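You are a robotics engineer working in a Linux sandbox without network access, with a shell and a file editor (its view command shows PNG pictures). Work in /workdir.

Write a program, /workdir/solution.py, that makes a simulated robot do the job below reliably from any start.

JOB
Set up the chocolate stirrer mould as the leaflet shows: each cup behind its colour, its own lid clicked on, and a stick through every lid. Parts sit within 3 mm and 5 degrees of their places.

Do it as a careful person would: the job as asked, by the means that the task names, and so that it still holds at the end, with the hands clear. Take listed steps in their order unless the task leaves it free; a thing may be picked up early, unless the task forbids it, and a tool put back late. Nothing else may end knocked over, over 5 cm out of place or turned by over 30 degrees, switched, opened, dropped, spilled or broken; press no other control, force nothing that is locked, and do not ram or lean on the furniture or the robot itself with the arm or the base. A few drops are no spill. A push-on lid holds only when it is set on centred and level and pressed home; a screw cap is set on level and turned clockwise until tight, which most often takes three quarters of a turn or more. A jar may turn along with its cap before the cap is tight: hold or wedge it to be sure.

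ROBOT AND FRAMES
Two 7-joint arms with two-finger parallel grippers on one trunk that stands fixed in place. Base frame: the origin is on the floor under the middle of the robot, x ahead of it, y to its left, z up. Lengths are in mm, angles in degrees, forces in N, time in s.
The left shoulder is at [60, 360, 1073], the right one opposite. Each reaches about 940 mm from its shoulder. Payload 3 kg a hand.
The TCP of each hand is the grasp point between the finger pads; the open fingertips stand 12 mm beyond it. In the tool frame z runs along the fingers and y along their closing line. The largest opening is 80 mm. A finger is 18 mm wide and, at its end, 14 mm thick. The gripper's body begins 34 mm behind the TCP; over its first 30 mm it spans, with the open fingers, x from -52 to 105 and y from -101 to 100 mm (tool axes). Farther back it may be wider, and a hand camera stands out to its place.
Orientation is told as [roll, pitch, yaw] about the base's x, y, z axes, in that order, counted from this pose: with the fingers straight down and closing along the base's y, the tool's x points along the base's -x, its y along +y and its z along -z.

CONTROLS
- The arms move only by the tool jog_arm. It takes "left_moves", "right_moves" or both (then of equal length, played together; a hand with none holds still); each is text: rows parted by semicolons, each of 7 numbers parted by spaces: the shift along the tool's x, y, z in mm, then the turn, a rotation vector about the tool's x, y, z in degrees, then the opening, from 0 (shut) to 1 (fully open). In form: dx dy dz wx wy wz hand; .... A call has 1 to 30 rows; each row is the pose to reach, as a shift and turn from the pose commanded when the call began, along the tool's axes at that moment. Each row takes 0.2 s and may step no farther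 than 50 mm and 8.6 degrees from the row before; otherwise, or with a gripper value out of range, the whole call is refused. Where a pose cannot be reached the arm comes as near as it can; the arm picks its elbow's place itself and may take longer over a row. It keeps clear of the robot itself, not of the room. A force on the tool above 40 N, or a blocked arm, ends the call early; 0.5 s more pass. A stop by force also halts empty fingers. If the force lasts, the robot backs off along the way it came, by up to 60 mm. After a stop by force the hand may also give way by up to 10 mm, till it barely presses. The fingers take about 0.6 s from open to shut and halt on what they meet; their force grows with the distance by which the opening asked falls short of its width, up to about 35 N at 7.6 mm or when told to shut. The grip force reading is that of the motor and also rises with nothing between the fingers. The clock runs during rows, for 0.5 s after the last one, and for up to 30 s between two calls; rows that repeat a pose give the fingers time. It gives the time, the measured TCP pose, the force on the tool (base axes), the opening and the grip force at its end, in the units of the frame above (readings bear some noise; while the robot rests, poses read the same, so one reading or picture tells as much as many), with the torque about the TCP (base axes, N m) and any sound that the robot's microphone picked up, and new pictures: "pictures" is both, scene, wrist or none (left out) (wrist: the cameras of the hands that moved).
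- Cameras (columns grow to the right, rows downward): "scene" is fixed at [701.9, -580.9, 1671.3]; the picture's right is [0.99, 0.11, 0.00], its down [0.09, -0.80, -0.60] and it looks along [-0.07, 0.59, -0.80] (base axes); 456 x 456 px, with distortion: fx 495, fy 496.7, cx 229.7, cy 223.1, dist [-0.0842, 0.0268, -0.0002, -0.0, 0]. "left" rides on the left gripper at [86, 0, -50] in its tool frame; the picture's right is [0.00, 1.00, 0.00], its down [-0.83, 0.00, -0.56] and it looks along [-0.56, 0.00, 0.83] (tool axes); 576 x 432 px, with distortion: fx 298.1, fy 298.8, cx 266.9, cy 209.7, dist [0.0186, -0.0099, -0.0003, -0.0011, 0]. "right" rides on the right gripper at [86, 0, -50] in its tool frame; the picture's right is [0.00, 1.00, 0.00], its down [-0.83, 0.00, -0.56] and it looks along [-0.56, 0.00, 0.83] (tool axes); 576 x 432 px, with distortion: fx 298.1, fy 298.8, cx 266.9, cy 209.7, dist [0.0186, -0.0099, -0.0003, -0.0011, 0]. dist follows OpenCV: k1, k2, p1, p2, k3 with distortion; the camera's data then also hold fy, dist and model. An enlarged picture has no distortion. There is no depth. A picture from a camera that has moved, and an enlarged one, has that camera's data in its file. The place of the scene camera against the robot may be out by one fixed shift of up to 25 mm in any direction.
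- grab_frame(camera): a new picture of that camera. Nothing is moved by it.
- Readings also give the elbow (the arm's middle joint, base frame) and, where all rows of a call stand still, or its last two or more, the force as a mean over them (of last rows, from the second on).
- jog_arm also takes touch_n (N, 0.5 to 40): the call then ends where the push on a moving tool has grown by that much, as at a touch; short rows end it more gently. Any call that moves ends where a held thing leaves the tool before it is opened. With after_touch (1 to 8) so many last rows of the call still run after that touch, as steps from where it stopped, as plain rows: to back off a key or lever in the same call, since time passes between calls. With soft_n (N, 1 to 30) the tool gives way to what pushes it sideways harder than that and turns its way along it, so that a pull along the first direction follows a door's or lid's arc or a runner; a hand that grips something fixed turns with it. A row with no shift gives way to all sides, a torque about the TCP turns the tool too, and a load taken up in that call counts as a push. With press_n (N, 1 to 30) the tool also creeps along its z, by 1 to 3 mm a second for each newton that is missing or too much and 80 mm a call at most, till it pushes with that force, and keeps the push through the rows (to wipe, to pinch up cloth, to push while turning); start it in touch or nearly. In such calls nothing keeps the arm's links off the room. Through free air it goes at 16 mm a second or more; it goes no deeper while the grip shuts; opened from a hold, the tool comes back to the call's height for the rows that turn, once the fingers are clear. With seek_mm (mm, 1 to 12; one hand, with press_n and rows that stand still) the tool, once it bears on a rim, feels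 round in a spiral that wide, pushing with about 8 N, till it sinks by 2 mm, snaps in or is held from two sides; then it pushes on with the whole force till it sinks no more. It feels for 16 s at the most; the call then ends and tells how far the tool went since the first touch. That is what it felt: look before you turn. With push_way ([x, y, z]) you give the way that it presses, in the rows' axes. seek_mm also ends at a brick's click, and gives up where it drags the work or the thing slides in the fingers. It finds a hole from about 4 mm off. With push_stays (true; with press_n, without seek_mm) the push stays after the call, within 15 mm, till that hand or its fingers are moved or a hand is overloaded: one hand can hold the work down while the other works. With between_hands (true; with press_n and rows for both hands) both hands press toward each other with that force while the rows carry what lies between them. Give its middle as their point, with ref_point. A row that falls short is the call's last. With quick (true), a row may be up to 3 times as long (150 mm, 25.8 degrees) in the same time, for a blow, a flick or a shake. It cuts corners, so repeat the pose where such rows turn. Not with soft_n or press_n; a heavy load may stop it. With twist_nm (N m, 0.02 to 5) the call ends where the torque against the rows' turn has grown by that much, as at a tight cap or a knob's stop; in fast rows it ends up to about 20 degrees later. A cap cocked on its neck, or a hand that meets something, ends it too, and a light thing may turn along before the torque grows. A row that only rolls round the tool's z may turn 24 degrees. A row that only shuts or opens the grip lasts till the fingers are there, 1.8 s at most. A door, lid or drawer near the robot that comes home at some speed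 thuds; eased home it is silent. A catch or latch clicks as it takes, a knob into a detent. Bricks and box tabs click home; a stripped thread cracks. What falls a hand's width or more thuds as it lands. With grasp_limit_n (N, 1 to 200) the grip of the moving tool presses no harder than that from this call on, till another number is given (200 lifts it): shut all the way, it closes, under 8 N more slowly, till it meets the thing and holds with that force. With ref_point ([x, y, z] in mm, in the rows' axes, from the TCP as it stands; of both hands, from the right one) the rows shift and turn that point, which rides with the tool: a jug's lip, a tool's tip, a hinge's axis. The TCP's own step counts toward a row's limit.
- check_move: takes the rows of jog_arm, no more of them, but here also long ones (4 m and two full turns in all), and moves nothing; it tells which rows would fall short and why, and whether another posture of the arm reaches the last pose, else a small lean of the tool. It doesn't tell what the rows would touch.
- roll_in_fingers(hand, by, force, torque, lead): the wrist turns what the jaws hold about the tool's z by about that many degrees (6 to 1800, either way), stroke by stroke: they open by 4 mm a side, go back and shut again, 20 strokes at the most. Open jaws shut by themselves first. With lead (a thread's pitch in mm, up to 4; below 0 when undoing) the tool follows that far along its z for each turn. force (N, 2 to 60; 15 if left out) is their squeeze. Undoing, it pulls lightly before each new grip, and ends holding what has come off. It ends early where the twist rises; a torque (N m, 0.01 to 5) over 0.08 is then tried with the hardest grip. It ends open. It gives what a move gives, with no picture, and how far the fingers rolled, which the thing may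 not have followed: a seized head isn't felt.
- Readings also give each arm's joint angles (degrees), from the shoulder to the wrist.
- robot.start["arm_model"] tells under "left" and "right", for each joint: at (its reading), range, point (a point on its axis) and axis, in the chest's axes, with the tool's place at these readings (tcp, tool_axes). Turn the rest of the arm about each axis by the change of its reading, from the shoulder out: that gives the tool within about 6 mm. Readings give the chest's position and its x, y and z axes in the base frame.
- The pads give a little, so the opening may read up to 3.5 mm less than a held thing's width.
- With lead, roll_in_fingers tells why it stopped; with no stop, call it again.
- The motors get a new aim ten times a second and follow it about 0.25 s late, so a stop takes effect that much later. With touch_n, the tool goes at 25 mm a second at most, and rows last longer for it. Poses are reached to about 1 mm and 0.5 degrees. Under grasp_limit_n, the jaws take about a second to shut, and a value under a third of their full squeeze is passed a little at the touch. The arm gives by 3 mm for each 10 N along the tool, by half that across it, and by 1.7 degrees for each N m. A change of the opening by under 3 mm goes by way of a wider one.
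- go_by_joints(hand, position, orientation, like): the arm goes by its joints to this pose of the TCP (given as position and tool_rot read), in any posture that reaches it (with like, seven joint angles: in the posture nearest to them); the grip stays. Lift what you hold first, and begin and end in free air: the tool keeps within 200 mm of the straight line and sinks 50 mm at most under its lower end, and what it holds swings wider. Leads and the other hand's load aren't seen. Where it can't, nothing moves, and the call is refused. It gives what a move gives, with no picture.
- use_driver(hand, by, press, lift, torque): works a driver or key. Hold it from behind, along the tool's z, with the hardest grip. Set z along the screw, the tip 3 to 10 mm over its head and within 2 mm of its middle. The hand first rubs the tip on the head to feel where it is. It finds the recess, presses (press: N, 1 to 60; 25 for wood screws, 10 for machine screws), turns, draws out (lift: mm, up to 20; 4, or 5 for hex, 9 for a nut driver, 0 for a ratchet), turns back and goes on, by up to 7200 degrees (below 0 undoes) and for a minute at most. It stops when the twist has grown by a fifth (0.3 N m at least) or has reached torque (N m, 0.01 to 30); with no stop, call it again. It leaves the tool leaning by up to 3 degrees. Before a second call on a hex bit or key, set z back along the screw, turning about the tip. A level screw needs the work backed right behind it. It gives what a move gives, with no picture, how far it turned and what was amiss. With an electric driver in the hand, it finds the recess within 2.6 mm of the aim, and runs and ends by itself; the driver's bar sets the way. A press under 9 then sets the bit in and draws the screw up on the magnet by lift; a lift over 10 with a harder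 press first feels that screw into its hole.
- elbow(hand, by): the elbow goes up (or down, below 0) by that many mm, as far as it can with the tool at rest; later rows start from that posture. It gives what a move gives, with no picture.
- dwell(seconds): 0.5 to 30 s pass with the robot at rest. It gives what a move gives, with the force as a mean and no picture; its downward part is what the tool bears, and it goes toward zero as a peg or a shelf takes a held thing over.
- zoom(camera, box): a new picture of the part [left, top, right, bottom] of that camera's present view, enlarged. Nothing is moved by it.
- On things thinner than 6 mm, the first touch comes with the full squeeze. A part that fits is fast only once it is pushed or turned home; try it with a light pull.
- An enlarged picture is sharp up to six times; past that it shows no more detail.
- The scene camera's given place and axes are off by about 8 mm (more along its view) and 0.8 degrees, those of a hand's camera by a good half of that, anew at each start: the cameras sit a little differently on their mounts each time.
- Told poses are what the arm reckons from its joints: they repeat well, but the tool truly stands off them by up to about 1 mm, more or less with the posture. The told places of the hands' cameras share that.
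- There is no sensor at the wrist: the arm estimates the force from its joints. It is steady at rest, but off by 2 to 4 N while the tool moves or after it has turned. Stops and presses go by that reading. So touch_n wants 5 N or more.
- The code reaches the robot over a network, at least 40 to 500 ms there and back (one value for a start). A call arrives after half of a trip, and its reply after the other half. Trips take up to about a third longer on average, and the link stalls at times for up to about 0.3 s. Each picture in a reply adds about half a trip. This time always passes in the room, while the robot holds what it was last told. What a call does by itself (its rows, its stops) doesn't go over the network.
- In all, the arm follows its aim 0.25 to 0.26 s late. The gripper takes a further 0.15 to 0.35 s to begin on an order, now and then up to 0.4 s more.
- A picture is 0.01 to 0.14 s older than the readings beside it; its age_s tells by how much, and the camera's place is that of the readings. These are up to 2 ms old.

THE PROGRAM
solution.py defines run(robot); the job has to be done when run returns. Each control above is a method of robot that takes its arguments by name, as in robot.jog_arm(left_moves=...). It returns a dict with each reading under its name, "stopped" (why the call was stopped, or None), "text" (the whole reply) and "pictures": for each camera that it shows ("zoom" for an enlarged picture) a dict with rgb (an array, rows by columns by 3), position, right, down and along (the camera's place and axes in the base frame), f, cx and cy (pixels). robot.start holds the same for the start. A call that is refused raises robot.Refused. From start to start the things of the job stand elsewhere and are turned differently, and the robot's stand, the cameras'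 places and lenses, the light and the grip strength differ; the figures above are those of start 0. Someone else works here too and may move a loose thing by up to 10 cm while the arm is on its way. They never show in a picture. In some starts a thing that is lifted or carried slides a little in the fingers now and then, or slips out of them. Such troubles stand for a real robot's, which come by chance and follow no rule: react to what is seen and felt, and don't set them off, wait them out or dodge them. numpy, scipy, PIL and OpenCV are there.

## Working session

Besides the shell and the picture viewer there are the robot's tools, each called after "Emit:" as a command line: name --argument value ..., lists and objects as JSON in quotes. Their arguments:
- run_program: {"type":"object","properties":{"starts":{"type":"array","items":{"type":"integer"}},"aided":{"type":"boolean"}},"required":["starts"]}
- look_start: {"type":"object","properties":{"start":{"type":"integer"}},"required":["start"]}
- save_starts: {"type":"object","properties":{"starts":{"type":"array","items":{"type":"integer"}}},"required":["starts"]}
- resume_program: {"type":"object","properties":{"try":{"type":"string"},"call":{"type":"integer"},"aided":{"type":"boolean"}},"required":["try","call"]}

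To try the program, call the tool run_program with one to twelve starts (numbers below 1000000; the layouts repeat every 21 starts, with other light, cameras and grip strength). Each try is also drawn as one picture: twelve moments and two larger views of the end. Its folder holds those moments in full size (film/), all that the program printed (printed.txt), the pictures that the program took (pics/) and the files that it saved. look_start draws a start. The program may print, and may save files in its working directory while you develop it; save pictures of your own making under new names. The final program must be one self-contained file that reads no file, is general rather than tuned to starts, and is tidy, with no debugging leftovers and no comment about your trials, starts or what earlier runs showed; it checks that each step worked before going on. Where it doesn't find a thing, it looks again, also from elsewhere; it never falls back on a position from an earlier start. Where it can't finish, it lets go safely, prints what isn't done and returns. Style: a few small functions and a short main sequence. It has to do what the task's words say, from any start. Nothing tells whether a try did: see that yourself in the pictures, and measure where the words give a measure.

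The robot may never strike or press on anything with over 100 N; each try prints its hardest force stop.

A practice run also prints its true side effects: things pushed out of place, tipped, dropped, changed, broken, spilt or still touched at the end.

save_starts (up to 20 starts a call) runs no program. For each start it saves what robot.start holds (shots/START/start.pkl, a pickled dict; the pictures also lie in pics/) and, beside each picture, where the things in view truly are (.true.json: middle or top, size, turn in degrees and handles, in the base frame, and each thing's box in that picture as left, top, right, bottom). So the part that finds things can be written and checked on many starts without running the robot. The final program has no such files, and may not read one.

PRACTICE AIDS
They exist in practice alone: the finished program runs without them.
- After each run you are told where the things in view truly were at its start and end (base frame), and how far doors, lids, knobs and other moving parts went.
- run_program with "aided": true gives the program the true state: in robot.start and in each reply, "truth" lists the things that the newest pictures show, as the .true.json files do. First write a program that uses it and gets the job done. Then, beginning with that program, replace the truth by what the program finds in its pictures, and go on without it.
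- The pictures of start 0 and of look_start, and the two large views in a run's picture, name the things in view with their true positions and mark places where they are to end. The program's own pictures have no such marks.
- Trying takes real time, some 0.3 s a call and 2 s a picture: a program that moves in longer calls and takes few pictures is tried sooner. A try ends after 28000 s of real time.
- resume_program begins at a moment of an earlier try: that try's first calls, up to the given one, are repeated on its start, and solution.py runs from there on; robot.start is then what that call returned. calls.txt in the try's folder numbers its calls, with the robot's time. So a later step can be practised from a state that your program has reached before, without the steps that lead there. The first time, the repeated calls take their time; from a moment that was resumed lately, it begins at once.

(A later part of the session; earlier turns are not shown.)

Emit:
run_program --starts '[0,3,9,18]' --aided true

```text
start 0: the program ran to its end; ended at 45 s after 45 calls; force stops 0; side effects: none; picture: runs/004_start0/film.png
truly, at the start (base frame, mm): mould stand middle [764.0, -36.0, 878.0], turned -39.0 degrees; four-hole plate middle [688.0, -90.0, 855.0], turned -45.0 degrees; brown mould cup middle [594.0, -127.0, 869.0], turned -37.0 degrees; wooden stirrer stick middle [596.0, 115.0, 901.0], turned -54.0 degrees; cream mould cup middle [502.0, 25.0, 869.0], turned -70.0 degrees; wooden stirrer stick middle [624.0, 76.0, 901.0], turned -54.0 degrees; orange mould cup middle [657.0, -173.0, 869.0], turned -32.0 degrees; wooden stirrer stick middle [560.0, 89.0, 901.0], turned -54.0 degrees; green mould cup middle [558.0, -61.0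, 869.0], turned -38.0 degrees; wooden stirrer stick middle [589.0, 50.0, 901.0], turned -54.0 degrees; brown mould lid middle [823.0, -250.0, 857.0], turned -61.0 degrees; cream mould lid middle [931.0, -148.0, 857.0], turned -54.0 degrees; orange mould lid middle [715.0, -220.0, 857.0], turned -61.0 degrees; green mould lid middle [751.0, -281.0, 857.0], turned -6.0 degrees; stick block middle [592.0, 82.0, 864.0], turned -54.0 degrees; leaflet middle [838.0, 112.0, 983.0], turned -45.0 degrees
truly, at the end (base frame, mm): mould stand middle [764.0, -36.0, 878.0], turned -39.0 degrees; four-hole plate middle [688.0, -90.0, 855.0], turned -45.0 degrees; brown mould cup middle [594.0, -127.0, 869.0], turned -37.0 degrees; wooden stirrer stick middle [596.0, 115.0, 901.0], turned -54.0 degrees; cream mould cup middle [502.0, 25.0, 869.0], turned -70.0 degrees; wooden stirrer stick middle [624.0, 76.0, 901.0], turned -54.0 degrees; orange mould cup middle [657.0, -173.0, 869.0], turned -32.0 degrees; wooden stirrer stick middle [560.0, 89.0, 901.0], turned -54.0 degrees; green mould cup middle [558.0, -61.0, 869.0], turned -38.0 degrees; wooden stirrer stick middle [589.0, 50.0, 901.0], turned -54.0 degrees; brown mould lid middle [823.0, -250.0, 857.0], turned -61.0 degrees; cream mould lid middle [931.0, -148.0, 857.0], turned -54.0 degrees; orange mould lid middle [715.0, -220.0, 857.0], turned -61.0 degrees; green mould lid middle [751.0, -281.0, 857.0], turned -6.0 degrees; stick block middle [592.0, 82.0, 864.0], turned -54.0 degrees; leaflet middle [838.0, 112.0, 983.0], turned -45.0 degrees
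left t 1.0 to [ 497.3  182.7 1230. ] err [ 0.4  0.  -0.1] [-0.1 -0.1 -0. ] q [16.7, -16.0, 4.6, 112.6, 1.3, 83.3, 20.9] F [0.3, 1.2, -2.2] op 80.0 None
left t 3.7 to [ 400.  450. 1230.] err [-0.7 -0.6  0.6] [ 0.   0.  -0.1] q [5.7, -38.7, -14.3, 129.9, -8.8, 87.9, -5.4] F [-0.2, -1.0, -0.9] op 80.0 None
right t 6.0 to [ 479.2 -310.2 1200. ] err [ 0.   0.6 -0.3] [ 0.1 -0.   0.2] q [10.6, -25.0, -3.1, 125.3, -1.3, 79.6, -52.1] F [3.4, -1.9, 1.9] op 80.0 None
right t 9.9 to [ 520. -200. 1200.] err [ 0.5 -1.1  0.2] [-0.1 -0.  -0. ] q [33.7, -24.6, -10.7, 130.0, -14.8, 56.5, -150.5] F [2.0, -0.5, 3.0] op 80.0 None
right t 11.8 to [ 620.  -80. 1190.] err [-0.3  0.7  0. ] [ 0.  -0.1 -0.1] q [41.8, -5.3, -14.7, 119.4, -4.5, 31.7, -175.1] F [-0.1, -2.6, 2.9] op 80.0 None
12.9 [620.6, -79.9, 1189.8] [-0.1, 34.2, -155.2] [0.9, -2.3, 2.9]
14.1 [620.6, -79.9, 1189.8] [-0.1, 34.2, -155.2] [0.8, -2.3, 2.9]
15.3 [620.6, -79.9, 1189.8] [-0.1, 34.2, -155.2] [0.8, -2.4, 3.0]
16.5 [620.6, -79.9, 1189.8] [-0.1, 34.2, -155.2] [1.0, -2.4, 3.0]
['stopped', 'text', '1.00 times; it has an f, cx and cy of its own', 'truth']
right t 21.9 to [ 657.4 -120.6 1095.9] err [ 0.2 -0.1 -0.5] [-0.2 -0.  -0. ] q [119.5, -37.8, -92.7, 119.3, -44.0, 31.8, -177.2] F [2.5, -1.2, 1.9] op 80.0 None
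right t 24.9 to [ 572.1 -187.3 1047.3] err [-0.4  0.2  0.6] [ 0.4 -0.1  0.1] q [110.4, -17.6, -106.2, 150.2, -43.4, -32.8, -175.6] F [1.6, -0.7, 3.1] op 80.0 None
right t 29.5 to [ 589.8  -72.7 1045.7] err [ -8.3 -56.1   0.7] [ 2.  -5.7 23.9] q [158.4, -6.6, -121.9, 144.5, 43.4, -30.9, -209.4] F [2.1, -1.5, 1.7] op 80.0 None
right t 31.9 to [ 666.4  -52.5 1095.9] err [-85.1 -76.  -49.4] [ -7.5 -22.1  72.2] q [161.6, -6.4, -124.7, 144.3, 44.6, -30.9, -209.8] F [2.0, -0.4, 2.9] op 80.0 None
right t 34.4 to [ 733.5  -98.  1065.2] err [-151.4  -31.3  -17.6] [  3.4 -45.6  21.4] q [161.0, -5.8, -124.5, 144.3, 44.2, -29.9, -209.1] F [1.2, -0.2, 1.9] op 80.0 None
right t 36.9 to [ 650.5 -111.7 1005.8] err [-61.  -16.7  36.5] [  9.2 -16.9 -14.2] q [161.5, -5.8, -126.9, 143.5, 41.0, -25.5, -209.1] F [2.1, 0.5, 3.0] op 80.0 None
right t 39.7 to [728.2 -80.2 966.3] err [-124.4  -44.9   67.7] [ 15.9 -20.2 -30.5] q [162.0, -7.3, -130.1, 141.4, 35.5, -20.3, -209.9] F [1.4, -1.2, 3.0] op 80.0 None
right t 42.7 to [ 545.5   49.4 1012.3] err [  54.6 -168.4   20.5] [ 12.8 -20.9 -13.9] q [163.3, -6.5, -131.2, 141.6, 34.4, -18.6, -208.6] F [2.5, -1.1, 2.8] op 80.0 None

start 3: the program ran to its end; ended at 60 s after 45 calls; force stops 0; side effects: none; picture: runs/004_start3/film.png
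truly, at the start (base frame, mm): mould stand middle [757.0, 43.0, 878.0], turned -49.0 degrees; four-hole plate middle [688.0, -19.0, 855.0], turned -45.0 degrees; brown mould cup middle [579.0, -57.0, 869.0], turned -46.0 degrees; wooden stirrer stick middle [608.0, 205.0, 901.0], turned -34.0 degrees; cream mould cup middle [467.0, 63.0, 869.0], turned -42.0 degrees; wooden stirrer stick middle [648.0, 178.0, 901.0], turned -34.0 degrees; orange mould cup middle [665.0, -96.0, 869.0], turned -111.0 degrees; wooden stirrer stick middle [584.0, 169.0, 901.0], turned -34.0 degrees; green mould cup middle [550.0, 122.0, 869.0], turned -33.0 degrees; wooden stirrer stick middle [624.0, 142.0, 901.0], turned -34.0 degrees; brown mould lid middle [899.0, -142.0, 857.0], turned -42.0 degrees; cream mould lid middle [812.0, -131.0, 857.0], turned -83.0 degrees; orange mould lid middle [733.0, -156.0, 857.0], turned -39.0 degrees; green mould lid middle [777.0, -225.0, 857.0], turned -30.0 degrees; stick block middle [616.0, 173.0, 864.0], turned -34.0 degrees; leaflet middle [882.0, 145.0, 983.0], turned -46.0 degrees
truly, at the end (base frame, mm): mould stand middle [757.0, 43.0, 878.0], turned -49.0 degrees; four-hole plate middle [688.0, -19.0, 855.0], turned -45.0 degrees; brown mould cup middle [579.0, -57.0, 869.0], turned -46.0 degrees; wooden stirrer stick middle [608.0, 205.0, 901.0], turned -34.0 degrees; cream mould cup middle [467.0, 63.0, 869.0], turned -42.0 degrees; wooden stirrer stick middle [648.0, 178.0, 901.0], turned -34.0 degrees; orange mould cup middle [665.0, -96.0, 869.0], turned -111.0 degrees; wooden stirrer stick middle [584.0, 169.0, 901.0], turned -34.0 degrees; green mould cup middle [550.0, 122.0, 869.0], turned -33.0 degrees; wooden stirrer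 stick middle [624.0, 142.0, 901.0], turned -34.0 degrees; brown mould lid middle [899.0, -142.0, 857.0], turned -42.0 degrees; cream mould lid middle [812.0, -131.0, 857.0], turned -83.0 degrees; orange mould lid middle [733.0, -156.0, 857.0], turned -39.0 degrees; green mould lid middle [777.0, -225.0, 857.0], turned -30.0 degrees; stick block middle [616.0, 173.0, 864.0], turned -34.0 degrees; leaflet middle [882.0, 145.0, 983.0], turned -46.0 degrees
left t 1.3 to [ 508.3  236.1 1230. ] err [0.  0.7 0.5] [0. 0. 0.] q [10.1, -17.2, 4.5, 113.7, 1.3, 83.4, 14.2] F [-0.6, 1.6, 1.8] op 80.1 None
left t 3.8 to [ 400.  450. 1230.] err [ 0.1 -0.5  0.2] [-0.1  0.  -0.1] q [1.4, -38.0, -11.4, 129.9, -6.9, 87.5, -7.4] F [0.3, -0.1, 2.5] op 80.1 None
right t 6.2 to [ 537.5 -263.3 1200. ] err [-0.6 -0.2  0.4] [ 0.1 -0.2  0.3] q [10.0, -13.7, 1.2, 114.8, 0.4, 78.7, -49.2] F [1.6, 0.5, -2.9] op 80.1 None
right t 10.2 to [ 520. -200. 1200.] err [ 0.3 -0.3 -0.8] [-0.2  0.1 -0.1] q [28.2, -24.2, -5.9, 130.2, -12.1, 56.0, -152.3] F [-1.4, -1.9, -2.8] op 80.1 None
right t 12.4 to [ 620.  -80. 1190.] err [1.5 0.4 0.2] [ 0.1  0.  -0.3] q [35.7, -5.0, -8.9, 119.2, -3.4, 31.8, -175.7] F [-1.7, -0.4, -1.3] op 80.1 None
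13.7 [621.3, -80.1, 1190.1] [-0.2, 34.1, -155.5] [-1.4, -0.2, -1.3]
15.1 [621.3, -80.0, 1190.1] [-0.2, 34.1, -155.5] [-1.5, -0.6, -1.2]
16.4 [621.3, -80.1, 1190.1] [-0.2, 34.1, -155.5] [-1.5, -0.5, -1.2]
17.8 [621.3, -80.0, 1190.1] [-0.2, 34.1, -155.5] [-1.4, -0.3, -1.1]
['stopped', 'text', '1.00 times; it has an f, cx and cy of its own', 'truth']
right t 22.9 to [ 657.4  -49.6 1095.9] err [-0.7 -0.2  0.3] [-0.1  0.1  0.1] q [-9.6, 10.0, 37.7, 116.5, 11.2, 23.8, -208.2] F [-2.1, -0.7, -0.4] op 80.1 None
right t 26.8 to [ 572.1 -116.3 1047.3] err [0.  0.1 0.1] [ 0.1 -0.3 -0.3] q [-57.3, 22.8, 79.6, 150.2, -8.5, -32.4, -201.2] F [-1.9, 0.2, 0.0] op 80.1 None
right t 32.8 to [ 589.8   -1.7 1045.7] err [ -9.7 -61.7   0.6] [ 2.  -6.5 27.6] q [24.8, 8.6, 17.2, 138.9, 44.9, -29.8, -208.0] F [-1.9, -0.7, -1.6] op 80.1 None
right t 38.6 to [ 666.4   18.5 1095.9] err [ 0.4 -2.  -0.8] [-0.3 -0.3 -0.3] q [83.1, 71.4, -91.0, 67.7, 40.1, 87.7, -107.3] F [-0.7, 0.9, -1.6] op 80.1 None
right t 42.8 to [ 733.5  -27.  1065.2] err [-0.9  2.   0.5] [0.2 0.3 0.3] q [68.8, 56.5, -71.9, 70.1, 50.2, 77.4, -164.7] F [-1.7, -0.4, -3.4] op 80.1 None
right t 47.7 to [ 650.5  -40.7 1005.8] err [ 0.9 -0.5 -0.6] [-0.3  0.  -0.6] q [63.1, 18.9, -33.0, 120.0, 36.0, 12.1, -208.1] F [-2.6, -0.8, -1.7] op 80.1 None
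right t 52.4 to [714.1   5.7 966.3] err [-0.5  0.2  0.7] [ 0.3 -0.1  0.1] q [39.7, 32.1, -11.9, 97.5, 23.6, 27.8, -208.8] F [-3.1, -1.4, -3.3] op 80.1 None
right t 57.6 to [ 569.5  140.4 1012.3] err [ 0.2 -0.6 -0.2] [-0.1 -0.1  0.1] q [57.7, 22.5, -13.8, 106.1, 1.1, 27.4, -170.0] F [-0.1, -0.1, -2.2] op 80.1 None

start 9: the program ran to its end; ended at 63 s after 45 calls; force stops 0; side effects: none; picture: runs/004_start9/film.png
truly, at the start (base frame, mm): mould stand middle [733.0, -68.0, 878.0], turned -55.0 degrees; four-hole plate middle [653.0, -125.0, 855.0], turned -45.0 degrees; brown mould cup middle [562.0, -169.0, 869.0], turned -35.0 degrees; wooden stirrer stick middle [522.0, 36.0, 901.0], turned -37.0 degrees; cream mould cup middle [435.0, -36.0, 869.0], turned -64.0 degrees; wooden stirrer stick middle [561.0, 7.0, 901.0], turned -37.0 degrees; orange mould cup middle [607.0, -215.0, 869.0], turned -43.0 degrees; wooden stirrer stick middle [496.0, 1.0, 901.0], turned -37.0 degrees; green mould cup middle [492.0, -83.0, 869.0], turned -59.0 degrees; wooden stirrer stick middle [534.0, -28.0, 901.0], turned -37.0 degrees; brown mould lid middle [814.0, -258.0, 857.0], turned 145.0 degrees; cream mould lid middle [890.0, -220.0, 857.0], turned -37.0 degrees; orange mould lid middle [652.0, -257.0, 857.0], turned -46.0 degrees; green mould lid middle [723.0, -284.0, 857.0], turned -154.0 degrees; stick block middle [528.0, 4.0, 864.0], turned -37.0 degrees; leaflet middle [836.0, 58.0, 983.0], turned -45.0 degrees
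truly, at the end (base frame, mm): mould stand middle [733.0, -68.0, 878.0], turned -55.0 degrees; four-hole plate middle [653.0, -125.0, 855.0], turned -45.0 degrees; brown mould cup middle [562.0, -169.0, 869.0], turned -35.0 degrees; wooden stirrer stick middle [522.0, 36.0, 901.0], turned -37.0 degrees; cream mould cup middle [435.0, -36.0, 869.0], turned -64.0 degrees; wooden stirrer stick middle [561.0, 7.0, 901.0], turned -37.0 degrees; orange mould cup middle [607.0, -215.0, 869.0], turned -43.0 degrees; wooden stirrer stick middle [496.0, 1.0, 901.0], turned -37.0 degrees; green mould cup middle [492.0, -83.0, 869.0], turned -59.0 degrees; wooden stirrer stick middle [534.0, -28.0, 901.0], turned -37.0 degrees; brown mould lid middle [814.0, -258.0, 857.0], turned 145.0 degrees; cream mould lid middle [890.0, -220.0, 857.0], turned -37.0 degrees; orange mould lid middle [652.0, -257.0, 857.0], turned -46.0 degrees; green mould lid middle [723.0, -284.0, 857.0], turned -154.0 degrees; stick block middle [528.0, 4.0, 864.0], turned -37.0 degrees; leaflet middle [836.0, 58.0, 983.0], turned -45.0 degrees
left t 1.7 to [ 504.6  187.  1230. ] err [-0.2  0.8 -0.2] [ 0.  -0.1  0. ] q [15.7, -15.1, 4.7, 111.8, 1.3, 83.3, 20.1] F [1.4, 0.9, -0.7] op 80.1 None
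left t 4.5 to [ 400.  450. 1230.] err [-0.6 -0.5  0.3] [-0.2  0.  -0.1] q [4.9, -38.5, -13.8, 129.9, -8.4, 87.8, -5.7] F [1.4, -1.3, 0.4] op 80.1 None
right t 7.0 to [ 515.3 -403.  1200. ] err [0.5 0.5 0.3] [-0.1 -0.3  0.2] q [1.8, -19.0, -6.1, 119.8, -2.1, 78.7, -63.8] F [-2.0, 0.4, -0.9] op 80.1 None
right t 11.0 to [ 520. -200. 1200.] err [ 0.  -0.8  0. ] [-0.2  0.3  0. ] q [28.2, -24.2, -6.0, 130.1, -12.0, 56.2, -152.6] F [-2.8, 1.5, -1.2] op 80.1 None
right t 13.1 to [ 620.  -80. 1190.] err [0.6 0.5 0.5] [-0.1 -0.  -0.1] q [35.8, -5.2, -9.0, 119.3, -3.4, 31.8, -176.0] F [-1.5, 0.9, 0.5] op 80.1 None
14.4 [620.4, -80.1, 1190.0] [0.0, 34.1, -155.1] [-2.2, 0.6, 0.2]
15.8 [620.4, -80.1, 1190.0] [0.0, 34.1, -155.1] [-2.2, 0.6, 0.1]
17.1 [620.4, -80.1, 1190.0] [0.0, 34.1, -155.1] [-2.3, 0.5, 0.4]
18.5 [620.4, -80.1, 1190.0] [0.0, 34.1, -155.1] [-2.2, 0.4, 0.4]
['stopped', 'text', '1.00 times; it has an f, cx and cy of its own', 'truth']
right t 24.0 to [ 622.4 -155.6 1095.9] err [-0.3  0.2 -0.9] [ 0.4  0.2 -0.1] q [96.3, -16.4, -76.2, 130.9, -0.2, 22.5, -208.3] F [-1.2, -1.2, -0.1] op 80.1 None
right t 27.7 to [ 537.1 -222.3 1047.3] err [-0.2 -0.1  0.2] [ 0.1 -0.2 -0.1] q [87.1, -28.7, -86.0, 159.9, -33.5, -27.7, -194.1] F [-0.8, -0.1, 0.0] op 80.1 None
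right t 34.0 to [ 554.8 -107.7 1045.7] err [ -6.1 -41.   -1.1] [ 1.3 -5.  18.2] q [79.3, -0.1, -40.2, 149.4, 52.1, -31.1, -207.9] F [-2.0, 0.8, -0.6] op 80.1 None
right t 39.9 to [ 631.4  -87.5 1095.9] err [ 0.5 -0.9  0. ] [-0.2  0.5 -0.4] q [96.8, 68.1, -95.3, 96.8, 37.8, 75.6, -118.0] F [-1.0, 1.2, -0.2] op 80.1 None
right t 44.1 to [ 698.5 -133.  1065.2] err [1.  0.8 0.2] [0.1 0.1 0.3] q [78.4, 45.7, -76.8, 94.2, 44.9, 67.7, -175.4] F [-1.5, 0.3, -0.4] op 80.1 None
right t 50.9 to [ 615.5 -146.7 1005.8] err [-0.6 -0.  -0.8] [-0.2 -0.3  0.2] q [-37.0, 8.2, 57.1, 137.9, -3.2, 4.1, -189.4] F [-0.5, 1.9, 0.6] op 80.1 None
right t 55.0 to [ 686.5 -100.6  966.3] err [ 0.8 -0.2 -0. ] [ 0.4  0.1 -0.2] q [-14.8, 26.0, 37.4, 114.9, -21.2, 20.9, -180.0] F [-1.8, 0.1, 1.1] op 80.1 None
right t 60.8 to [ 481.5  -28.6 1012.3] err [-0.5  0.6 -1.1] [ 0.1 -0.   0. ] q [-14.3, -8.7, 54.3, 143.5, 15.4, 17.0, -187.4] F [-2.3, 0.4, -0.5] op 80.1 None

start 18: the program ran to its end; ended at 46 s after 45 calls; force stops 0; side effects: none; picture: runs/004_start18/film.png
truly, at the start (base frame, mm): mould stand middle [793.0, 77.0, 878.0], turned -50.0 degrees; four-hole plate middle [723.0, 16.0, 855.0], turned -45.0 degrees; brown mould cup middle [642.0, -13.0, 869.0], turned -57.0 degrees; wooden stirrer stick middle [596.0, 199.0, 901.0], turned -17.0 degrees; cream mould cup middle [530.0, 128.0, 869.0], turned -35.0 degrees; wooden stirrer stick middle [642.0, 185.0, 901.0], turned -17.0 degrees; orange mould cup middle [705.0, -71.0, 869.0], turned 89.0 degrees; wooden stirrer stick middle [583.0, 157.0, 901.0], turned -17.0 degrees; green mould cup middle [573.0, 69.0, 869.0], turned -41.0 degrees; wooden stirrer stick middle [629.0, 143.0, 901.0], turned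 -17.0 degrees; brown mould lid middle [821.0, -107.0, 857.0], turned -56.0 degrees; cream mould lid middle [916.0, -74.0, 857.0], turned -16.0 degrees; orange mould lid middle [744.0, -136.0, 857.0], turned 109.0 degrees; green mould lid middle [834.0, -189.0, 857.0], turned -43.0 degrees; stick block middle [612.0, 171.0, 864.0], turned -17.0 degrees; leaflet middle [908.0, 180.0, 983.0], turned -45.0 degrees
truly, at the end (base frame, mm): mould stand middle [793.0, 77.0, 878.0], turned -50.0 degrees; four-hole plate middle [723.0, 16.0, 855.0], turned -45.0 degrees; brown mould cup middle [642.0, -13.0, 869.0], turned -57.0 degrees; wooden stirrer stick middle [596.0, 199.0, 901.0], turned -17.0 degrees; cream mould cup middle [530.0, 128.0, 869.0], turned -35.0 degrees; wooden stirrer stick middle [642.0, 185.0, 901.0], turned -17.0 degrees; orange mould cup middle [705.0, -71.0, 869.0], turned 89.0 degrees; wooden stirrer stick middle [583.0, 157.0, 901.0], turned -17.0 degrees; green mould cup middle [573.0, 69.0, 869.0], turned -41.0 degrees; wooden stirrer stick middle [629.0, 143.0, 901.0], turned -17.0 degrees; brown mould lid middle [821.0, -107.0, 857.0], turned -56.0 degrees; cream mould lid middle [916.0, -74.0, 857.0], turned -16.0 degrees; orange mould lid middle [744.0, -136.0, 857.0], turned 109.0 degrees; green mould lid middle [834.0, -189.0, 857.0], turned -43.0 degrees; stick block middle [612.0, 171.0, 864.0], turned -17.0 degrees; leaflet middle [908.0, 180.0, 983.0], turned -45.0 degrees
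left t 1.6 to [ 486.6  323.1 1230. ] err [-0.1  0.8  0.3] [-0.1 -0.1 -0. ] q [1.3, -23.6, 2.8, 119.6, 1.2, 83.8, 3.7] F [0.2, 1.1, -1.0] op 80.1 None
left t 3.4 to [ 400.  450. 1230.] err [-0.3 -0.6 -0.5] [ 0.   0.  -0.1] q [-3.9, -37.6, -7.7, 130.2, -4.6, 87.1, -9.9] F [0.5, 0.2, -0.7] op 80.1 None
right t 5.6 to [ 511.3 -223.2 1200. ] err [ 0.1 -0.4  0.4] [0.1 0.  0.4] q [15.2, -16.2, 1.4, 117.2, 0.5, 79.1, -44.0] F [-2.8, -1.0, -0.6] op 80.1 None
right t 9.3 to [ 520. -200. 1200.] err [-0.3  0.5 -1. ] [-0.1  0.  -0.2] q [31.7, -24.5, -8.8, 130.3, -14.0, 56.2, -150.7] F [-2.8, 0.4, -4.5] op 80.1 None
right t 11.1 to [ 620.  -80. 1190.] err [ 0.4 -0.3  0.5] [0.  0.1 0.1] q [39.6, -5.2, -12.7, 119.2, -3.7, 32.1, -175.9] F [-1.7, 1.4, -3.1] op 80.1 None
12.2 [620.3, -80.7, 1190.0] [-0.2, 33.9, -155.2] [0.7, 1.2, -4.2]
13.3 [620.3, -80.7, 1190.0] [-0.2, 33.9, -155.2] [0.3, 1.6, -4.3]
14.4 [620.3, -80.7, 1190.0] [-0.2, 33.9, -155.2] [0.3, 2.3, -4.1]
15.5 [620.3, -80.7, 1190.0] [-0.2, 33.9, -155.2] [0.6, 2.0, -4.2]
['stopped', 'text', '1.00 times; it has an f, cx and cy of its own', 'truth']
right t 18.8 to [ 692.4  -14.6 1095.9] err [ 0.4 -0.8 -0.7] [-0.3 -0.  -0.3] q [18.7, 16.1, 10.1, 105.5, 14.5, 26.8, -208.3] F [-0.5, -0.3, -3.3] op 80.1 None
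right t 21.6 to [ 607.1  -81.3 1047.3] err [1.  0.6 0.3] [0.  0.  0.1] q [-40.2, 23.7, 66.2, 141.3, -6.1, -29.7, -201.1] F [0.5, 2.0, -2.9] op 80.1 None
right t 26.3 to [ 624.8   33.3 1045.7] err [-0.4 -0.   0.6] [ 0.  -0.2 -0.1] q [110.5, 70.2, -84.7, 111.9, 55.6, 29.6, -157.1] F [-1.8, 1.5, -1.7] op 80.1 None
right t 30.5 to [ 701.4   53.5 1095.9] err [-0.6  1.  -0.2] [0.  0.1 0.3] q [60.1, 72.0, -82.7, 29.5, 40.3, 100.0, -96.9] F [0.4, 2.2, -2.1] op 80.1 None
right t 33.9 to [ 768.5    8.  1065.2] err [ 0.4 -0.5 -0.2] [ 0.1  0.2 -0.4] q [54.2, 64.1, -67.5, 44.6, 52.5, 84.9, -156.0] F [-0.6, -0.5, -4.4] op 80.1 None
right t 38.0 to [ 685.5   -5.7 1005.8] err [-0.1 -0.3 -0.5] [ 0.1 -0.3  0.2] q [62.2, 26.8, -32.9, 109.2, 39.9, 16.6, -209.1] F [-1.3, 0.3, -5.8] op 80.1 None
right t 40.6 to [749.5  40.5 966.3] err [ 0.4 -0.8 -0.2] [-0.1  0.1 -0.3] q [47.9, 42.8, -23.4, 82.1, 32.1, 36.0, -208.8] F [-1.5, 0.8, -3.2] op 80.1 None
right t 44.5 to [ 565.5  138.4 1012.3] err [-0.1 -0.3 -0.6] [0.2 0.  0.5] q [69.7, 23.5, -26.5, 107.2, 11.8, 27.1, -177.3] F [-0.7, -0.1, -2.5] op 80.1 None
```

```bash
cd /workdir; d=$(ls -d runs/*|tail -1); cat $d/printed.txt; ls $d
```

```text
left t 1.7 to [ 504.6  187.  1230. ] err [-0.2  0.8 -0.2] [ 0.  -0.1  0. ] q [15.7, -15.1, 4.7, 111.8, 1.3, 83.3, 20.1] F [1.4, 0.9, -0.7] op 80.1 None
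left t 4.5 to [ 400.  450. 1230.] err [-0.6 -0.5  0.3] [-0.2  0.  -0.1] q [4.9, -38.5, -13.8, 129.9, -8.4, 87.8, -5.7] F [1.4, -1.3, 0.4] op 80.1 None
right t 7.0 to [ 515.3 -403.  1200. ] err [0.5 0.5 0.3] [-0.1 -0.3  0.2] q [1.8, -19.0, -6.1, 119.8, -2.1, 78.7, -63.8] F [-2.0, 0.4, -0.9] op 80.1 None
right t 11.0 to [ 520. -200. 1200.] err [ 0.  -0.8  0. ] [-0.2  0.3  0. ] q [28.2, -24.2, -6.0, 130.1, -12.0, 56.2, -152.6] F [-2.8, 1.5, -1.2] op 80.1 None
right t 13.1 to [ 620.  -80. 1190.] err [0.6 0.5 0.5] [-0.1 -0.  -0.1] q [35.8, -5.2, -9.0, 119.3, -3.4, 31.8, -176.0] F [-1.5, 0.9, 0.5] op 80.1 None
14.4 [620.4, -80.1, 1190.0] [0.0, 34.1, -155.1] [-2.2, 0.6, 0.2]
15.8 [620.4, -80.1, 1190.0] [0.0, 34.1, -155.1] [-2.2, 0.6, 0.1]
17.1 [620.4, -80.1, 1190.0] [0.0, 34.1, -155.1] [-2.3, 0.5, 0.4]
18.5 [620.4, -80.1, 1190.0] [0.0, 34.1, -155.1] [-2.2, 0.4, 0.4]
['stopped', 'text', '1.00 times; it has an f, cx and cy of its own', 'truth']
right t 24.0 to [ 622.4 -155.6 1095.9] err [-0.3  0.2 -0.9] [ 0.4  0.2 -0.1] q [96.3, -16.4, -76.2, 130.9, -0.2, 22.5, -208.3] F [-1.2, -1.2, -0.1] op 80.1 None
right t 27.7 to [ 537.1 -222.3 1047.3] err [-0.2 -0.1  0.2] [ 0.1 -0.2 -0.1] q [87.1, -28.7, -86.0, 159.9, -33.5, -27.7, -194.1] F [-0.8, -0.1, 0.0] op 80.1 None
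right t 34.0 to [ 554.8 -107.7 1045.7] err [ -6.1 -41.   -1.1] [ 1.3 -5.  18.2] q [79.3, -0.1, -40.2, 149.4, 52.1, -31.1, -207.9] F [-2.0, 0.8, -0.6] op 80.1 None
right t 39.9 to [ 631.4  -87.5 1095.9] err [ 0.5 -0.9  0. ] [-0.2  0.5 -0.4] q [96.8, 68.1, -95.3, 96.8, 37.8, 75.6, -118.0] F [-1.0, 1.2, -0.2] op 80.1 None
right t 44.1 to [ 698.5 -133.  1065.2] err [1.  0.8 0.2] [0.1 0.1 0.3] q [78.4, 45.7, -76.8, 94.2, 44.9, 67.7, -175.4] F [-1.5, 0.3, -0.4] op 80.1 None
right t 50.9 to [ 615.5 -146.7 1005.8] err [-0.6 -0.  -0.8] [-0.2 -0.3  0.2] q [-37.0, 8.2, 57.1, 137.9, -3.2, 4.1, -189.4] F [-0.5, 1.9, 0.6] op 80.1 None
right t 55.0 to [ 686.5 -100.6  966.3] err [ 0.8 -0.2 -0. ] [ 0.4  0.1 -0.2] q [-14.8, 26.0, 37.4, 114.9, -21.2, 20.9, -180.0] F [-1.8, 0.1, 1.1] op 80.1 None
right t 60.8 to [ 481.5  -28.6 1012.3] err [-0.5  0.6 -1.1] [ 0.1 -0.   0. ] q [-14.3, -8.7, 54.3, 143.5, 15.4, 17.0, -187.4] F [-2.3, 0.4, -0.5] op 80.1 None
calls.txt
film
film.png
log.pkl
pics
printed.txt
solution.py
```

```bash
cd /workdir; cat > show.py <<'E'
import sys,pickle
from PIL import Image, ImageDraw
T,L=pickle.load(open(sys.argv[1]+'/log.pkl','rb'))
tags=sys.argv[3:]; n=int(sys.argv[2])
ims=[(e['tag'],Image.fromarray(e['pic']['rgb'])) for e in L if e['tag'] in tags]
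im=Image.new('RGB',(576*n,436*((len(ims)+n-1)//n)))
for k,(t,i) in enumerate(ims):
    ImageDraw.Draw(i).text((3,3),t,fill=(255,255,0)); im.paste(i,((k%n)*576,(k//n)*436))
im.save('pics/m1.png')
E
python3 show.py runs/004_start18 3 fl fr labels cupside lidside stickside plate standl blockz
```

```text
(no output)
```

View /workdir/pics/m1.png

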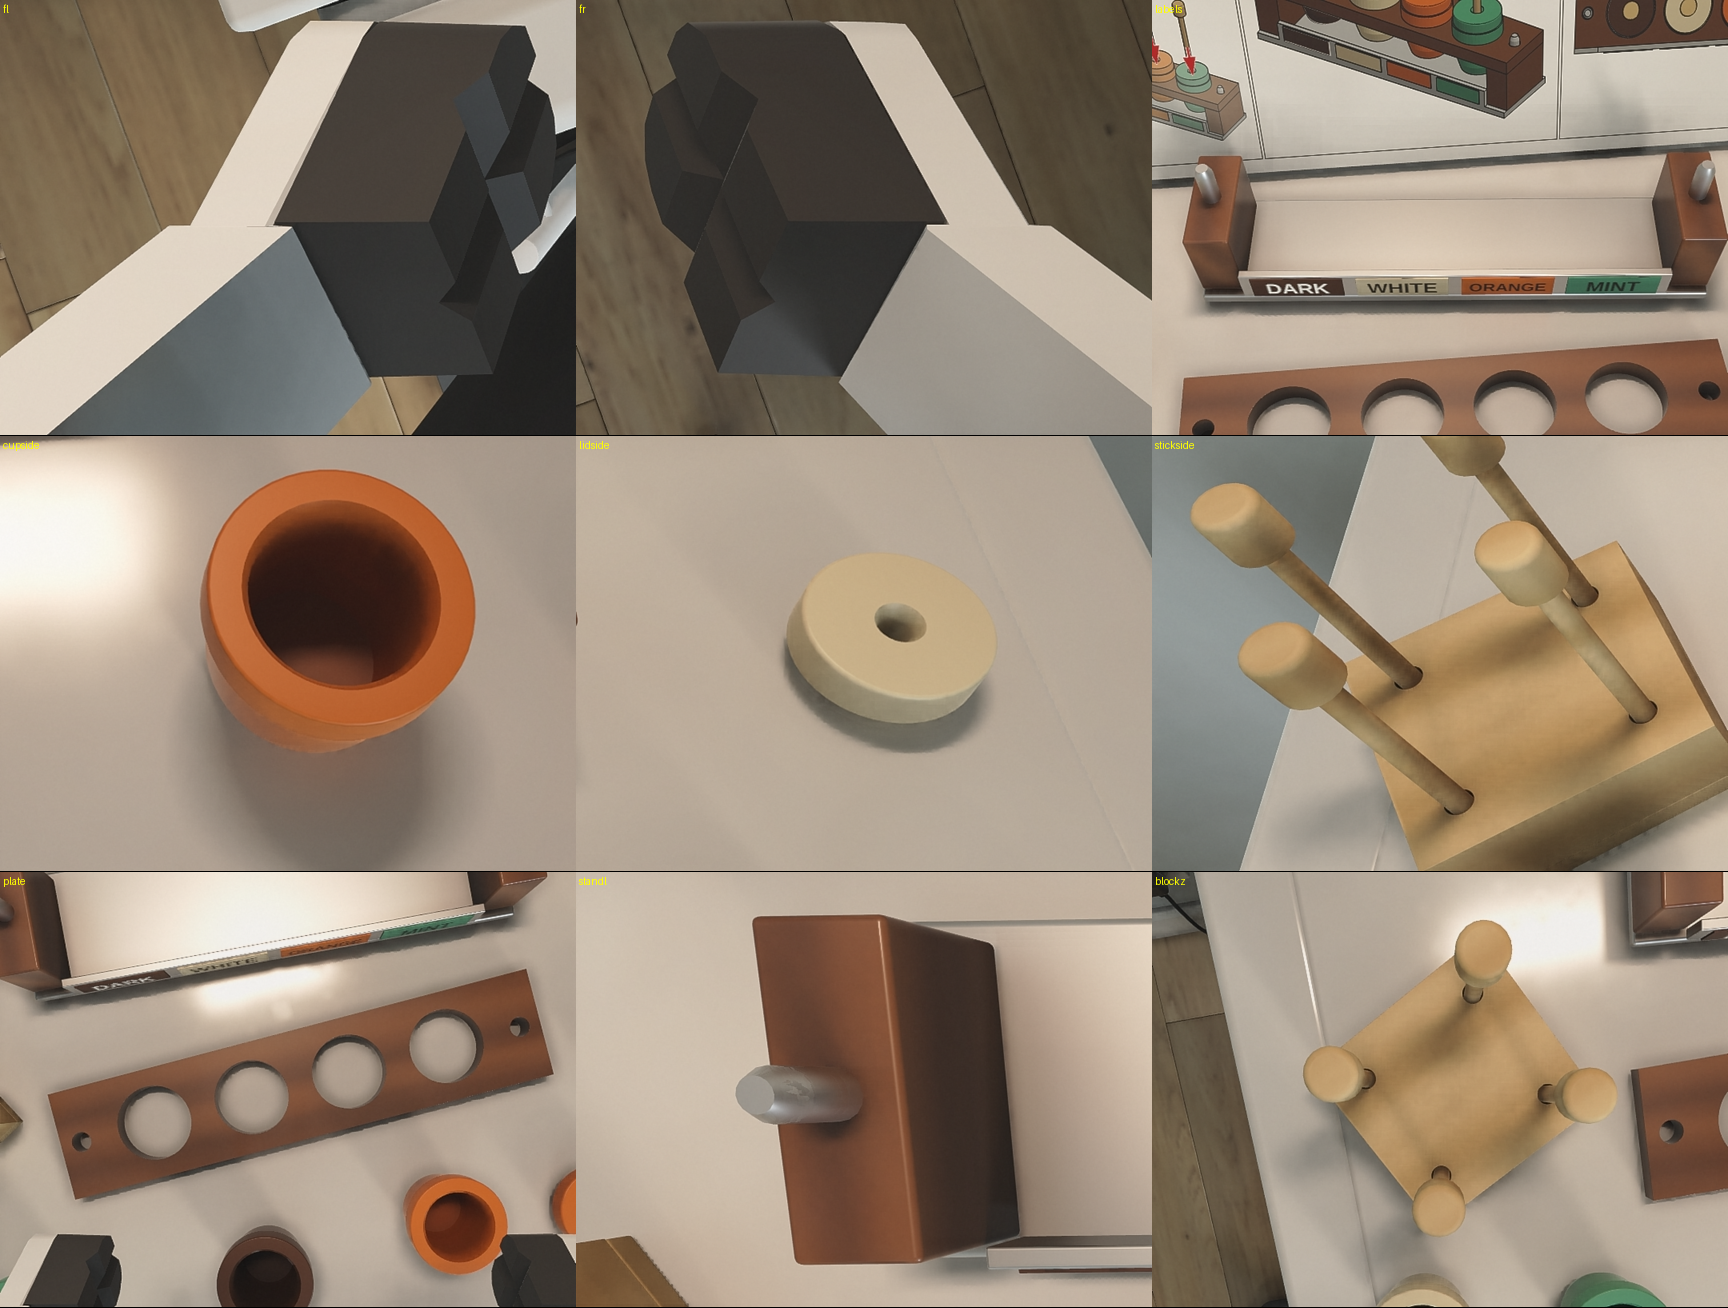

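```bash
cd /workdir; cat > ba0.py <<'E'
import numpy as np, pickle, cv2, sys
from scipy.spatial.transform import Rotation as Rot
from scipy.optimize import least_squares
np.set_printoptions(precision=2,suppress=True,linewidth=200)
def cam(p,x):
    A=np.array([p['right'],p['down'],p['along']]).T
    return p['position']+A@x[:3], A@Rot.from_rotvec(x[3:6],degrees=True).as_matrix()
def proj(p,x,P):
    c,A=cam(p,x); d=(P-c)@A
    return d[...,:2]/d[...,2:]*p['f']*(1+x[6]/100)+[p['cx'],p['cy']]+x[7]
def ring(r,n,top,bot,s=1,c=(0,0)):
    a=np.arange(n)*2*np.pi/n; d=np.c_[np.cos(a),np.sin(a)]
    return np.c_[c+r*d,np.full(n,top),np.full(n,bot),s*d]
def rect(a,b,top,bot,c=(0,0),n=12):
    t=np.linspace(-.85,.85,n); o=np.ones(n)
    return np.vstack([np.c_[c[0]+s*a*o,c[1]+b*t,top*o,bot*o,s*o,0*o] for s in(1,-1)]+[np.c_[c[0]+a*t,c[1]+s*b*o,top*o,bot*o,0*o,s*o] for s in(1,-1)])
D0=dict(pl=118,pw=26,pt=10,hr=17.2,pitch=46,pin=105,pr=4.5,cr=20.4,cb=31,ct=39,ci=14,lr=19.4,lt=14,lb=6,li=4.7,bx=105,bw=13,bl=26,bt=42,sr=7,st=95,sb=80)
def model(n,D):
    if 'plate' in n: return np.vstack([rect(D['pl'],D['pw'],D['pt'],np.nan,n=20)]+[ring(D['hr'],24,D['pt'],np.nan,-1,((k-1.5)*D['pitch'],0)) for k in range(4)]+[ring(D['pr'],12,D['pt'],D['pt'],-1,(k*D['pin'],0)) for k in(-1,1)])
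    if 'cup' in n: return np.vstack([ring(D['cr'],36,D['ct'],D['cb']),ring(D['ci'],24,D['ct'],np.nan,-1)])
    if 'lid' in n: return np.vstack([ring(D['lr'],36,D['lt'],D['lb']),ring(D['li'],12,D['lt'],np.nan,-1)])
    if 'stand' in n: return np.vstack([rect(D['bw'],D['bl'],D['bt'],np.nan,(k*D['bx'],0)) for k in(-1,1)])
    if 'stirrer' in n: return ring(D['sr'],24,D['st'],np.nan)
def place(M,q,z,c):
    R=Rot.from_euler('z',q[2],degrees=True).as_matrix()
    P=M[:,:3]@R.T+[q[0],q[1],z]; N=np.c_[M[:,4:],0*M[:,0]]@R.T
    return P,N
def edges(img,uv,n,w):
    s=np.arange(-w-1,w+1.01,.5)
    g=uv[:,None]+n[:,None]*s[None,:,None]
    pr=cv2.remap(img,g[...,0].astype('f4'),g[...,1].astype('f4'),cv2.INTER_CUBIC,borderMode=cv2.BORDER_REPLICATE)
    G=np.linalg.norm(pr[:,2:]-pr[:,:-2],axis=2); s=s[1:-1]
    k=np.argmax(G[:,1:-1],1)+1; i=np.arange(len(k))
    a,b,c=G[i,k-1],G[i,k],G[i,k+1]
    return s[k]+.5*np.clip(.5*(a-c)/(a-2*b+c-1e-9),-.5,.5),(b>=a)&(b>=c)&(b>3)
def solve(run,freeD,D=None,fixf=True):
    T,L=pickle.load(open(run+'/log.pkl','rb'))
    names=[n for n in T if n not in('leaflet','stick block')]
    V=[e for e in L if e['tag'] not in('fl','fr')]
    for e in V: e['img']=cv2.GaussianBlur(cv2.cvtColor(e['pic']['rgb'].astype('f4')/255,cv2.COLOR_RGB2Lab)*np.float32([1,2,2]),(0,0),.7)
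    D=dict(D or D0)
    x=np.r_[np.zeros(8),850,np.ravel([[*T[n]['centre'][:2],T[n]['yaw']] for n in names]),[D[k] for k in freeD]]
    x0=x.copy()
    def unpack(x): return x[9:9+3*len(names)].reshape(-1,3),{**D,**dict(zip(freeD,x[9+3*len(names):]))}
    for w in (7,5,3,2,1.2,.8,.8):
        Q,DD=unpack(x); obs=[]
        for e in V:
            p=e['pic'];c,A=cam(p,x)
            for j,n in enumerate(names):
                M=model(n,DD);P,N=place(M,Q[j],x[8],c)
                face=((c-P)*N).sum(1)>0
                P[face,2]=M[face,3]+x[8]
                uv=proj(p,x,P); t=proj(p,x,P+.1*np.cross([0,0,1],N))-uv
                nn=np.c_[t[:,1],-t[:,0]];nn/=np.linalg.norm(nn,axis=1)[:,None]
                d=(P-c)@A; ok=(uv>8).all(1)&(uv<[568,425]).all(1)&~((d[:,1]/d[:,2]>.3)&(abs(d[:,0]/d[:,2])>.35))
                if ok.sum()<5: continue
                i=np.where(ok)[0]; sc=p['f']/np.mean(d[i,2])
                s,g=edges(e['img'],uv[i],nn[i],max(1.5,round(w*sc)))
                i=i[g]
                if len(i): obs.append((e,j,i,face[i],uv[i]+nn[i]*s[g,None],nn[i],sc))
        def res(x,parts=False):
            Q,DD=unpack(x); Ms=[model(n,DD) for n in names]; Ps=[place(M,q,x[8],0)[0] for M,q in zip(Ms,Q)]; r=[]
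            for e in V:
                ob=[o for o in obs if o[0] is e]
                if not ob: continue
                PP=[]
                for _,j,i,face,uv,nn,sc in ob:
                    P=Ps[j][i]; P[face,2]=Ms[j][i[face],3]+x[8];PP.append(P)
                r.append(((proj(e['pic'],x,np.vstack(PP))-np.vstack([o[4] for o in ob]))*np.vstack([o[5]/o[6] for o in ob])).sum(1))
            if parts: return r
            W=np.full(len(x),.01); W[6]=1e3 if fixf else .01; W[7]=1e3
            if w>2.5: W[9+3*len(names):]=100
            return np.r_[np.concatenate(r),(x-x0)*W]
        for it in range(3):
            r=res(x); J=np.array([(res(x+1e-3*v)-r)/1e-3 for v in np.eye(len(x))]).T
            for k in range(4):
                rr=r if k==0 else r+J@dx
                wt=1/np.sqrt(1+(rr/(w/4))**2); wt[-len(x):]=1
                dx=np.linalg.lstsq(J*wt[:,None],-r*wt,rcond=None)[0]
            x=x+dx
            if it==1: break
    Q,DD=unpack(x)
    print(run,'cam',x[:8],'z',x[8].round(2),'res',np.array([np.median(abs(r)) for r in res(x,True)]))
    print('  err',(Q[:,:2]-[T[n]['centre'][:2] for n in names]).mean(0),(Q[:,:2]-[T[n]['centre'][:2] for n in names]).std(0),{k:round(float(DD[k]),2) for k in freeD})
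    return x,dict(zip(names,Q)),DD
if __name__=='__main__':
    out={}
    for s in (3,9,18):
        out[s]=solve(f'runs/004_start{s}',[k for k in D0 if k not in('pt','bx')])
        solve(f'runs/004_start{s}',[k for k in D0 if k not in('pt','bx')],fixf=False)
    pickle.dump(out,open('ba0.pkl','wb'))
E
time python3 ba0.py
```

```text
runs/004_start3 cam [ 2.41  2.82 -3.95  0.26  0.53 -0.37 -0.   -0.  ] z 849.47 res [0.25 0.21 0.2  0.17 0.35 0.28 0.12 0.2  0.21 0.26 0.15 0.16 0.19 0.21 0.43 0.19 0.17]
  err [0.5  0.67] [0.3  0.27] {'pl': 117.9, 'pw': 25.9, 'hr': 17.7, 'pitch': 48.03, 'pin': 108.11, 'pr': 4.36, 'cr': 20.1, 'cb': 29.88, 'ct': 39.07, 'ci': 14.26, 'lr': 18.96, 'lt': 14.14, 'lb': 3.18, 'li': 4.27, 'bw': 12.7, 'bl': 25.72, 'bt': 39.55, 'sr': 6.77, 'st': 94.99, 'sb': 80.0}
runs/004_start3 cam [ 2.37  2.77 -3.57  0.25  0.53 -0.36 -0.15 -0.  ] z 849.46 res [0.22 0.21 0.2  0.17 0.29 0.29 0.19 0.21 0.22 0.27 0.17 0.17 0.19 0.13 0.42 0.21 0.18]
  err [1.14 1.21] [2.16 1.95] {'pl': 117.93, 'pw': 25.91, 'hr': 17.71, 'pitch': 48.05, 'pin': 108.14, 'pr': 4.38, 'cr': 20.07, 'cb': 30.07, 'ct': 39.17, 'ci': 14.32, 'lr': 18.88, 'lt': 13.87, 'lb': 5.83, 'li': 4.2, 'bw': 12.7, 'bl': 25.72, 'bt': 39.56, 'sr': 6.75, 'st': 95.35, 'sb': 80.0}
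runs/004_start9 cam [-1.53 -1.41 -6.65  0.29 -0.42 -0.32  0.   -0.  ] z 849.44 res [0.24 0.2  0.29 0.07 0.37 0.26 0.15 0.24 0.25 0.24 0.13 0.21 0.08 0.12 0.3  0.13 0.14]
  err [ 0.99 -1.04] [2.87 1.2 ] {'pl': 117.85, 'pw': 25.92, 'hr': 17.7, 'pitch': 47.98, 'pin': 107.97, 'pr': 4.46, 'cr': 20.12, 'cb': 29.89, 'ct': 38.85, 'ci': 14.39, 'lr': 19.3, 'lt': 14.46, 'lb': 6.34, 'li': 4.45, 'bw': 12.66, 'bl': 25.64, 'bt': 39.44, 'sr': 6.73, 'st': 94.94, 'sb': 80.0}
runs/004_start9 cam [-1.53 -1.39 -6.7   0.29 -0.43 -0.32  0.01 -0.  ] z 849.46 res [0.2  0.19 0.29 0.06 0.22 0.24 0.11 0.23 0.25 0.23 0.11 0.2  0.07 0.11 0.3  0.13 0.11]
  err [ 1.16 -1.4 ] [0.37 0.23] {'pl': 117.85, 'pw': 25.92, 'hr': 17.71, 'pitch': 47.99, 'pin': 107.97, 'pr': 4.45, 'cr': 20.16, 'cb': 29.77, 'ct': 38.8, 'ci': 14.36, 'lr': 19.14, 'lt': 14.38, 'lb': 6.38, 'li': 4.34, 'bw': 12.67, 'bl': 25.64, 'bt': 39.44, 'sr': 6.7, 'st': 94.91, 'sb': 80.0}
runs/004_start18 cam [-2.67  1.53 -5.99 -0.39 -0.11  0.07 -0.   -0.  ] z 849.25 res [0.13 0.22 0.16 0.21 0.2  0.24 0.09 0.24 0.15 0.15 0.09 0.22 0.07 0.17 0.28 0.12 0.12]
  err [-0.97 -1.38] [0.86 0.79] {'pl': 117.91, 'pw': 25.94, 'hr': 17.69, 'pitch': 48.03, 'pin': 107.99, 'pr': 4.46, 'cr': 20.21, 'cb': 29.79, 'ct': 38.88, 'ci': 14.59, 'lr': 19.39, 'lt': 13.98, 'lb': 5.91, 'li': 4.58, 'bw': 12.82, 'bl': 25.78, 'bt': 39.14, 'sr': 6.79, 'st': 94.16, 'sb': 80.0}
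runs/004_start18 cam [-2.73  1.33 -5.56 -0.43 -0.11  0.08 -0.25 -0.  ] z 849.26 res [0.11 0.21 0.15 0.2  0.2  0.23 0.13 0.26 0.17 0.16 0.07 0.2  0.07 0.24 0.19 0.1  0.1 ]
  err [-0.96 -1.37] [0.89 0.82] {'pl': 118.01, 'pw': 25.96, 'hr': 17.69, 'pitch': 48.05, 'pin': 108.08, 'pr': 4.47, 'cr': 20.19, 'cb': 29.88, 'ct': 39.0, 'ci': 14.55, 'lr': 19.17, 'lt': 13.94, 'lb': 5.88, 'li': 4.53, 'bw': 12.89, 'bl': 25.79, 'bt': 39.07, 'sr': 6.75, 'st': 94.27, 'sb': 80.0}
real	0m16.010s
user	0m25.866s
sys	0m0.203s
```

```bash
cd /workdir; cat > ov0.py <<'E'
from ba0 import *
from PIL import Image
D0.update(pitch=48,pin=108,hr=17.75,cr=20.25,cb=30,ci=14.5,lr=19.25,li=4.5,bx=108,bw=10,bt=41,st=95)
for s in (3,9,18):
    x,Q,D=solve(f'runs/004_start{s}',[k for k in D0 if k not in('pt',)])
    T,L=pickle.load(open(f'runs/004_start{s}/log.pkl','rb'))
    pickle.dump((x,Q),open(f'runs/004_start{s}/ba.pkl','wb'))
def full(n):
    M=model(n,D)
    if 'cup' in n: return np.vstack([M,ring(16.5,36,2,2),ring(15,36,0,0)])
    if 'lid' in n: return np.vstack([M,ring(14,36,0,0)])
    if 'stirrer' in n: return np.vstack([ring(7,24,94,82),ring(3.5,12,28,60)])
    if 'stand' in n:
        lab=[[ (k-1.5)*48+a,-28,z,z,0,-1] for k in range(4) for a in(-21,21) for z in (4,18)]
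        return np.vstack([M,np.array(lab)]+[ring(r,16,z,z,1,(k*108,0)) for k in(-1,1) for r,z in((3.5,41),(3.5,54),(2,57))])
    return M
ims=[]
for e in L:
    if e['tag'] in('labels','cupside','lidside','stickside','standl','standr'):
        im=e['pic']['rgb'].copy()
        for n in Q:
            M=full(n);P,_=place(M,Q[n],x[8],0);P2=P.copy();P2[:,2]=M[:,3]+x[8]
            for u in proj(e['pic'],x,np.vstack([P,P2])):
                if np.isfinite(u).all() and abs(u).max()<2000: cv2.circle(im,(int(u[0]*16),int(u[1]*16)),12,(0,0,255),-1,cv2.LINE_AA,4)
        ims.append(cv2.copyMakeBorder(im,0,450-im.shape[0],0,576-im.shape[1],0))
Image.fromarray(np.vstack([np.hstack(ims[:3]),np.hstack(ims[3:])])).save('pics/m1.png')
E
python3 ov0.py
```

```text
runs/004_start3 cam [ 2.42  2.86 -3.92  0.26  0.54 -0.36 -0.   -0.  ] z 849.49 res [0.21 0.15 0.22 0.18 0.29 0.29 0.09 0.2  0.2  0.22 0.12 0.17 0.15 0.23 0.38 0.17 0.14]
  err [0.07 0.42] [2.06 1.11] {'pl': 117.88, 'pw': 25.89, 'hr': 17.71, 'pitch': 48.03, 'pin': 108.08, 'pr': 4.37, 'cr': 20.05, 'cb': 30.11, 'ct': 39.09, 'ci': 14.26, 'lr': 10.43, 'lt': 12.99, 'lb': 1.67, 'li': 6.63, 'bx': 108.03, 'bw': 9.72, 'bl': 25.78, 'bt': 39.38, 'sr': 6.68, 'st': 95.0, 'sb': 80.0}
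runs/004_start9 cam [-1.54 -1.38 -6.71  0.3  -0.42 -0.31  0.   -0.  ] z 849.48 res [0.21 0.19 0.28 0.06 0.24 0.28 0.13 0.21 0.24 0.22 0.1  0.2  0.07 0.1  0.17 0.12 0.14]
  err [ 0.65 -1.  ] [1.9  1.57] {'pl': 117.85, 'pw': 25.92, 'hr': 17.7, 'pitch': 47.98, 'pin': 107.98, 'pr': 4.44, 'cr': 20.19, 'cb': 29.71, 'ct': 38.89, 'ci': 14.45, 'lr': 19.0, 'lt': 14.36, 'lb': 6.29, 'li': 4.35, 'bx': 107.76, 'bw': 9.9, 'bl': 25.67, 'bt': 39.46, 'sr': 6.67, 'st': 95.06, 'sb': 80.0}
runs/004_start18 cam [-2.66  1.52 -5.98 -0.39 -0.11  0.06 -0.   -0.  ] z 849.22 res [0.15 0.23 0.18 0.2  0.19 0.26 0.09 0.25 0.17 0.16 0.09 0.22 0.06 0.21 0.28 0.1  0.12]
  err [-1.03 -1.35] [1.13 0.89] {'pl': 117.92, 'pw': 25.94, 'hr': 17.68, 'pitch': 48.03, 'pin': 108.0, 'pr': 4.48, 'cr': 20.23, 'cb': 29.8, 'ct': 38.96, 'ci': 14.62, 'lr': 19.41, 'lt': 14.05, 'lb': 5.95, 'li': 4.59, 'bx': 108.09, 'bw': 9.76, 'bl': 25.83, 'bt': 39.1, 'sr': 6.78, 'st': 94.16, 'sb': 80.0}
```

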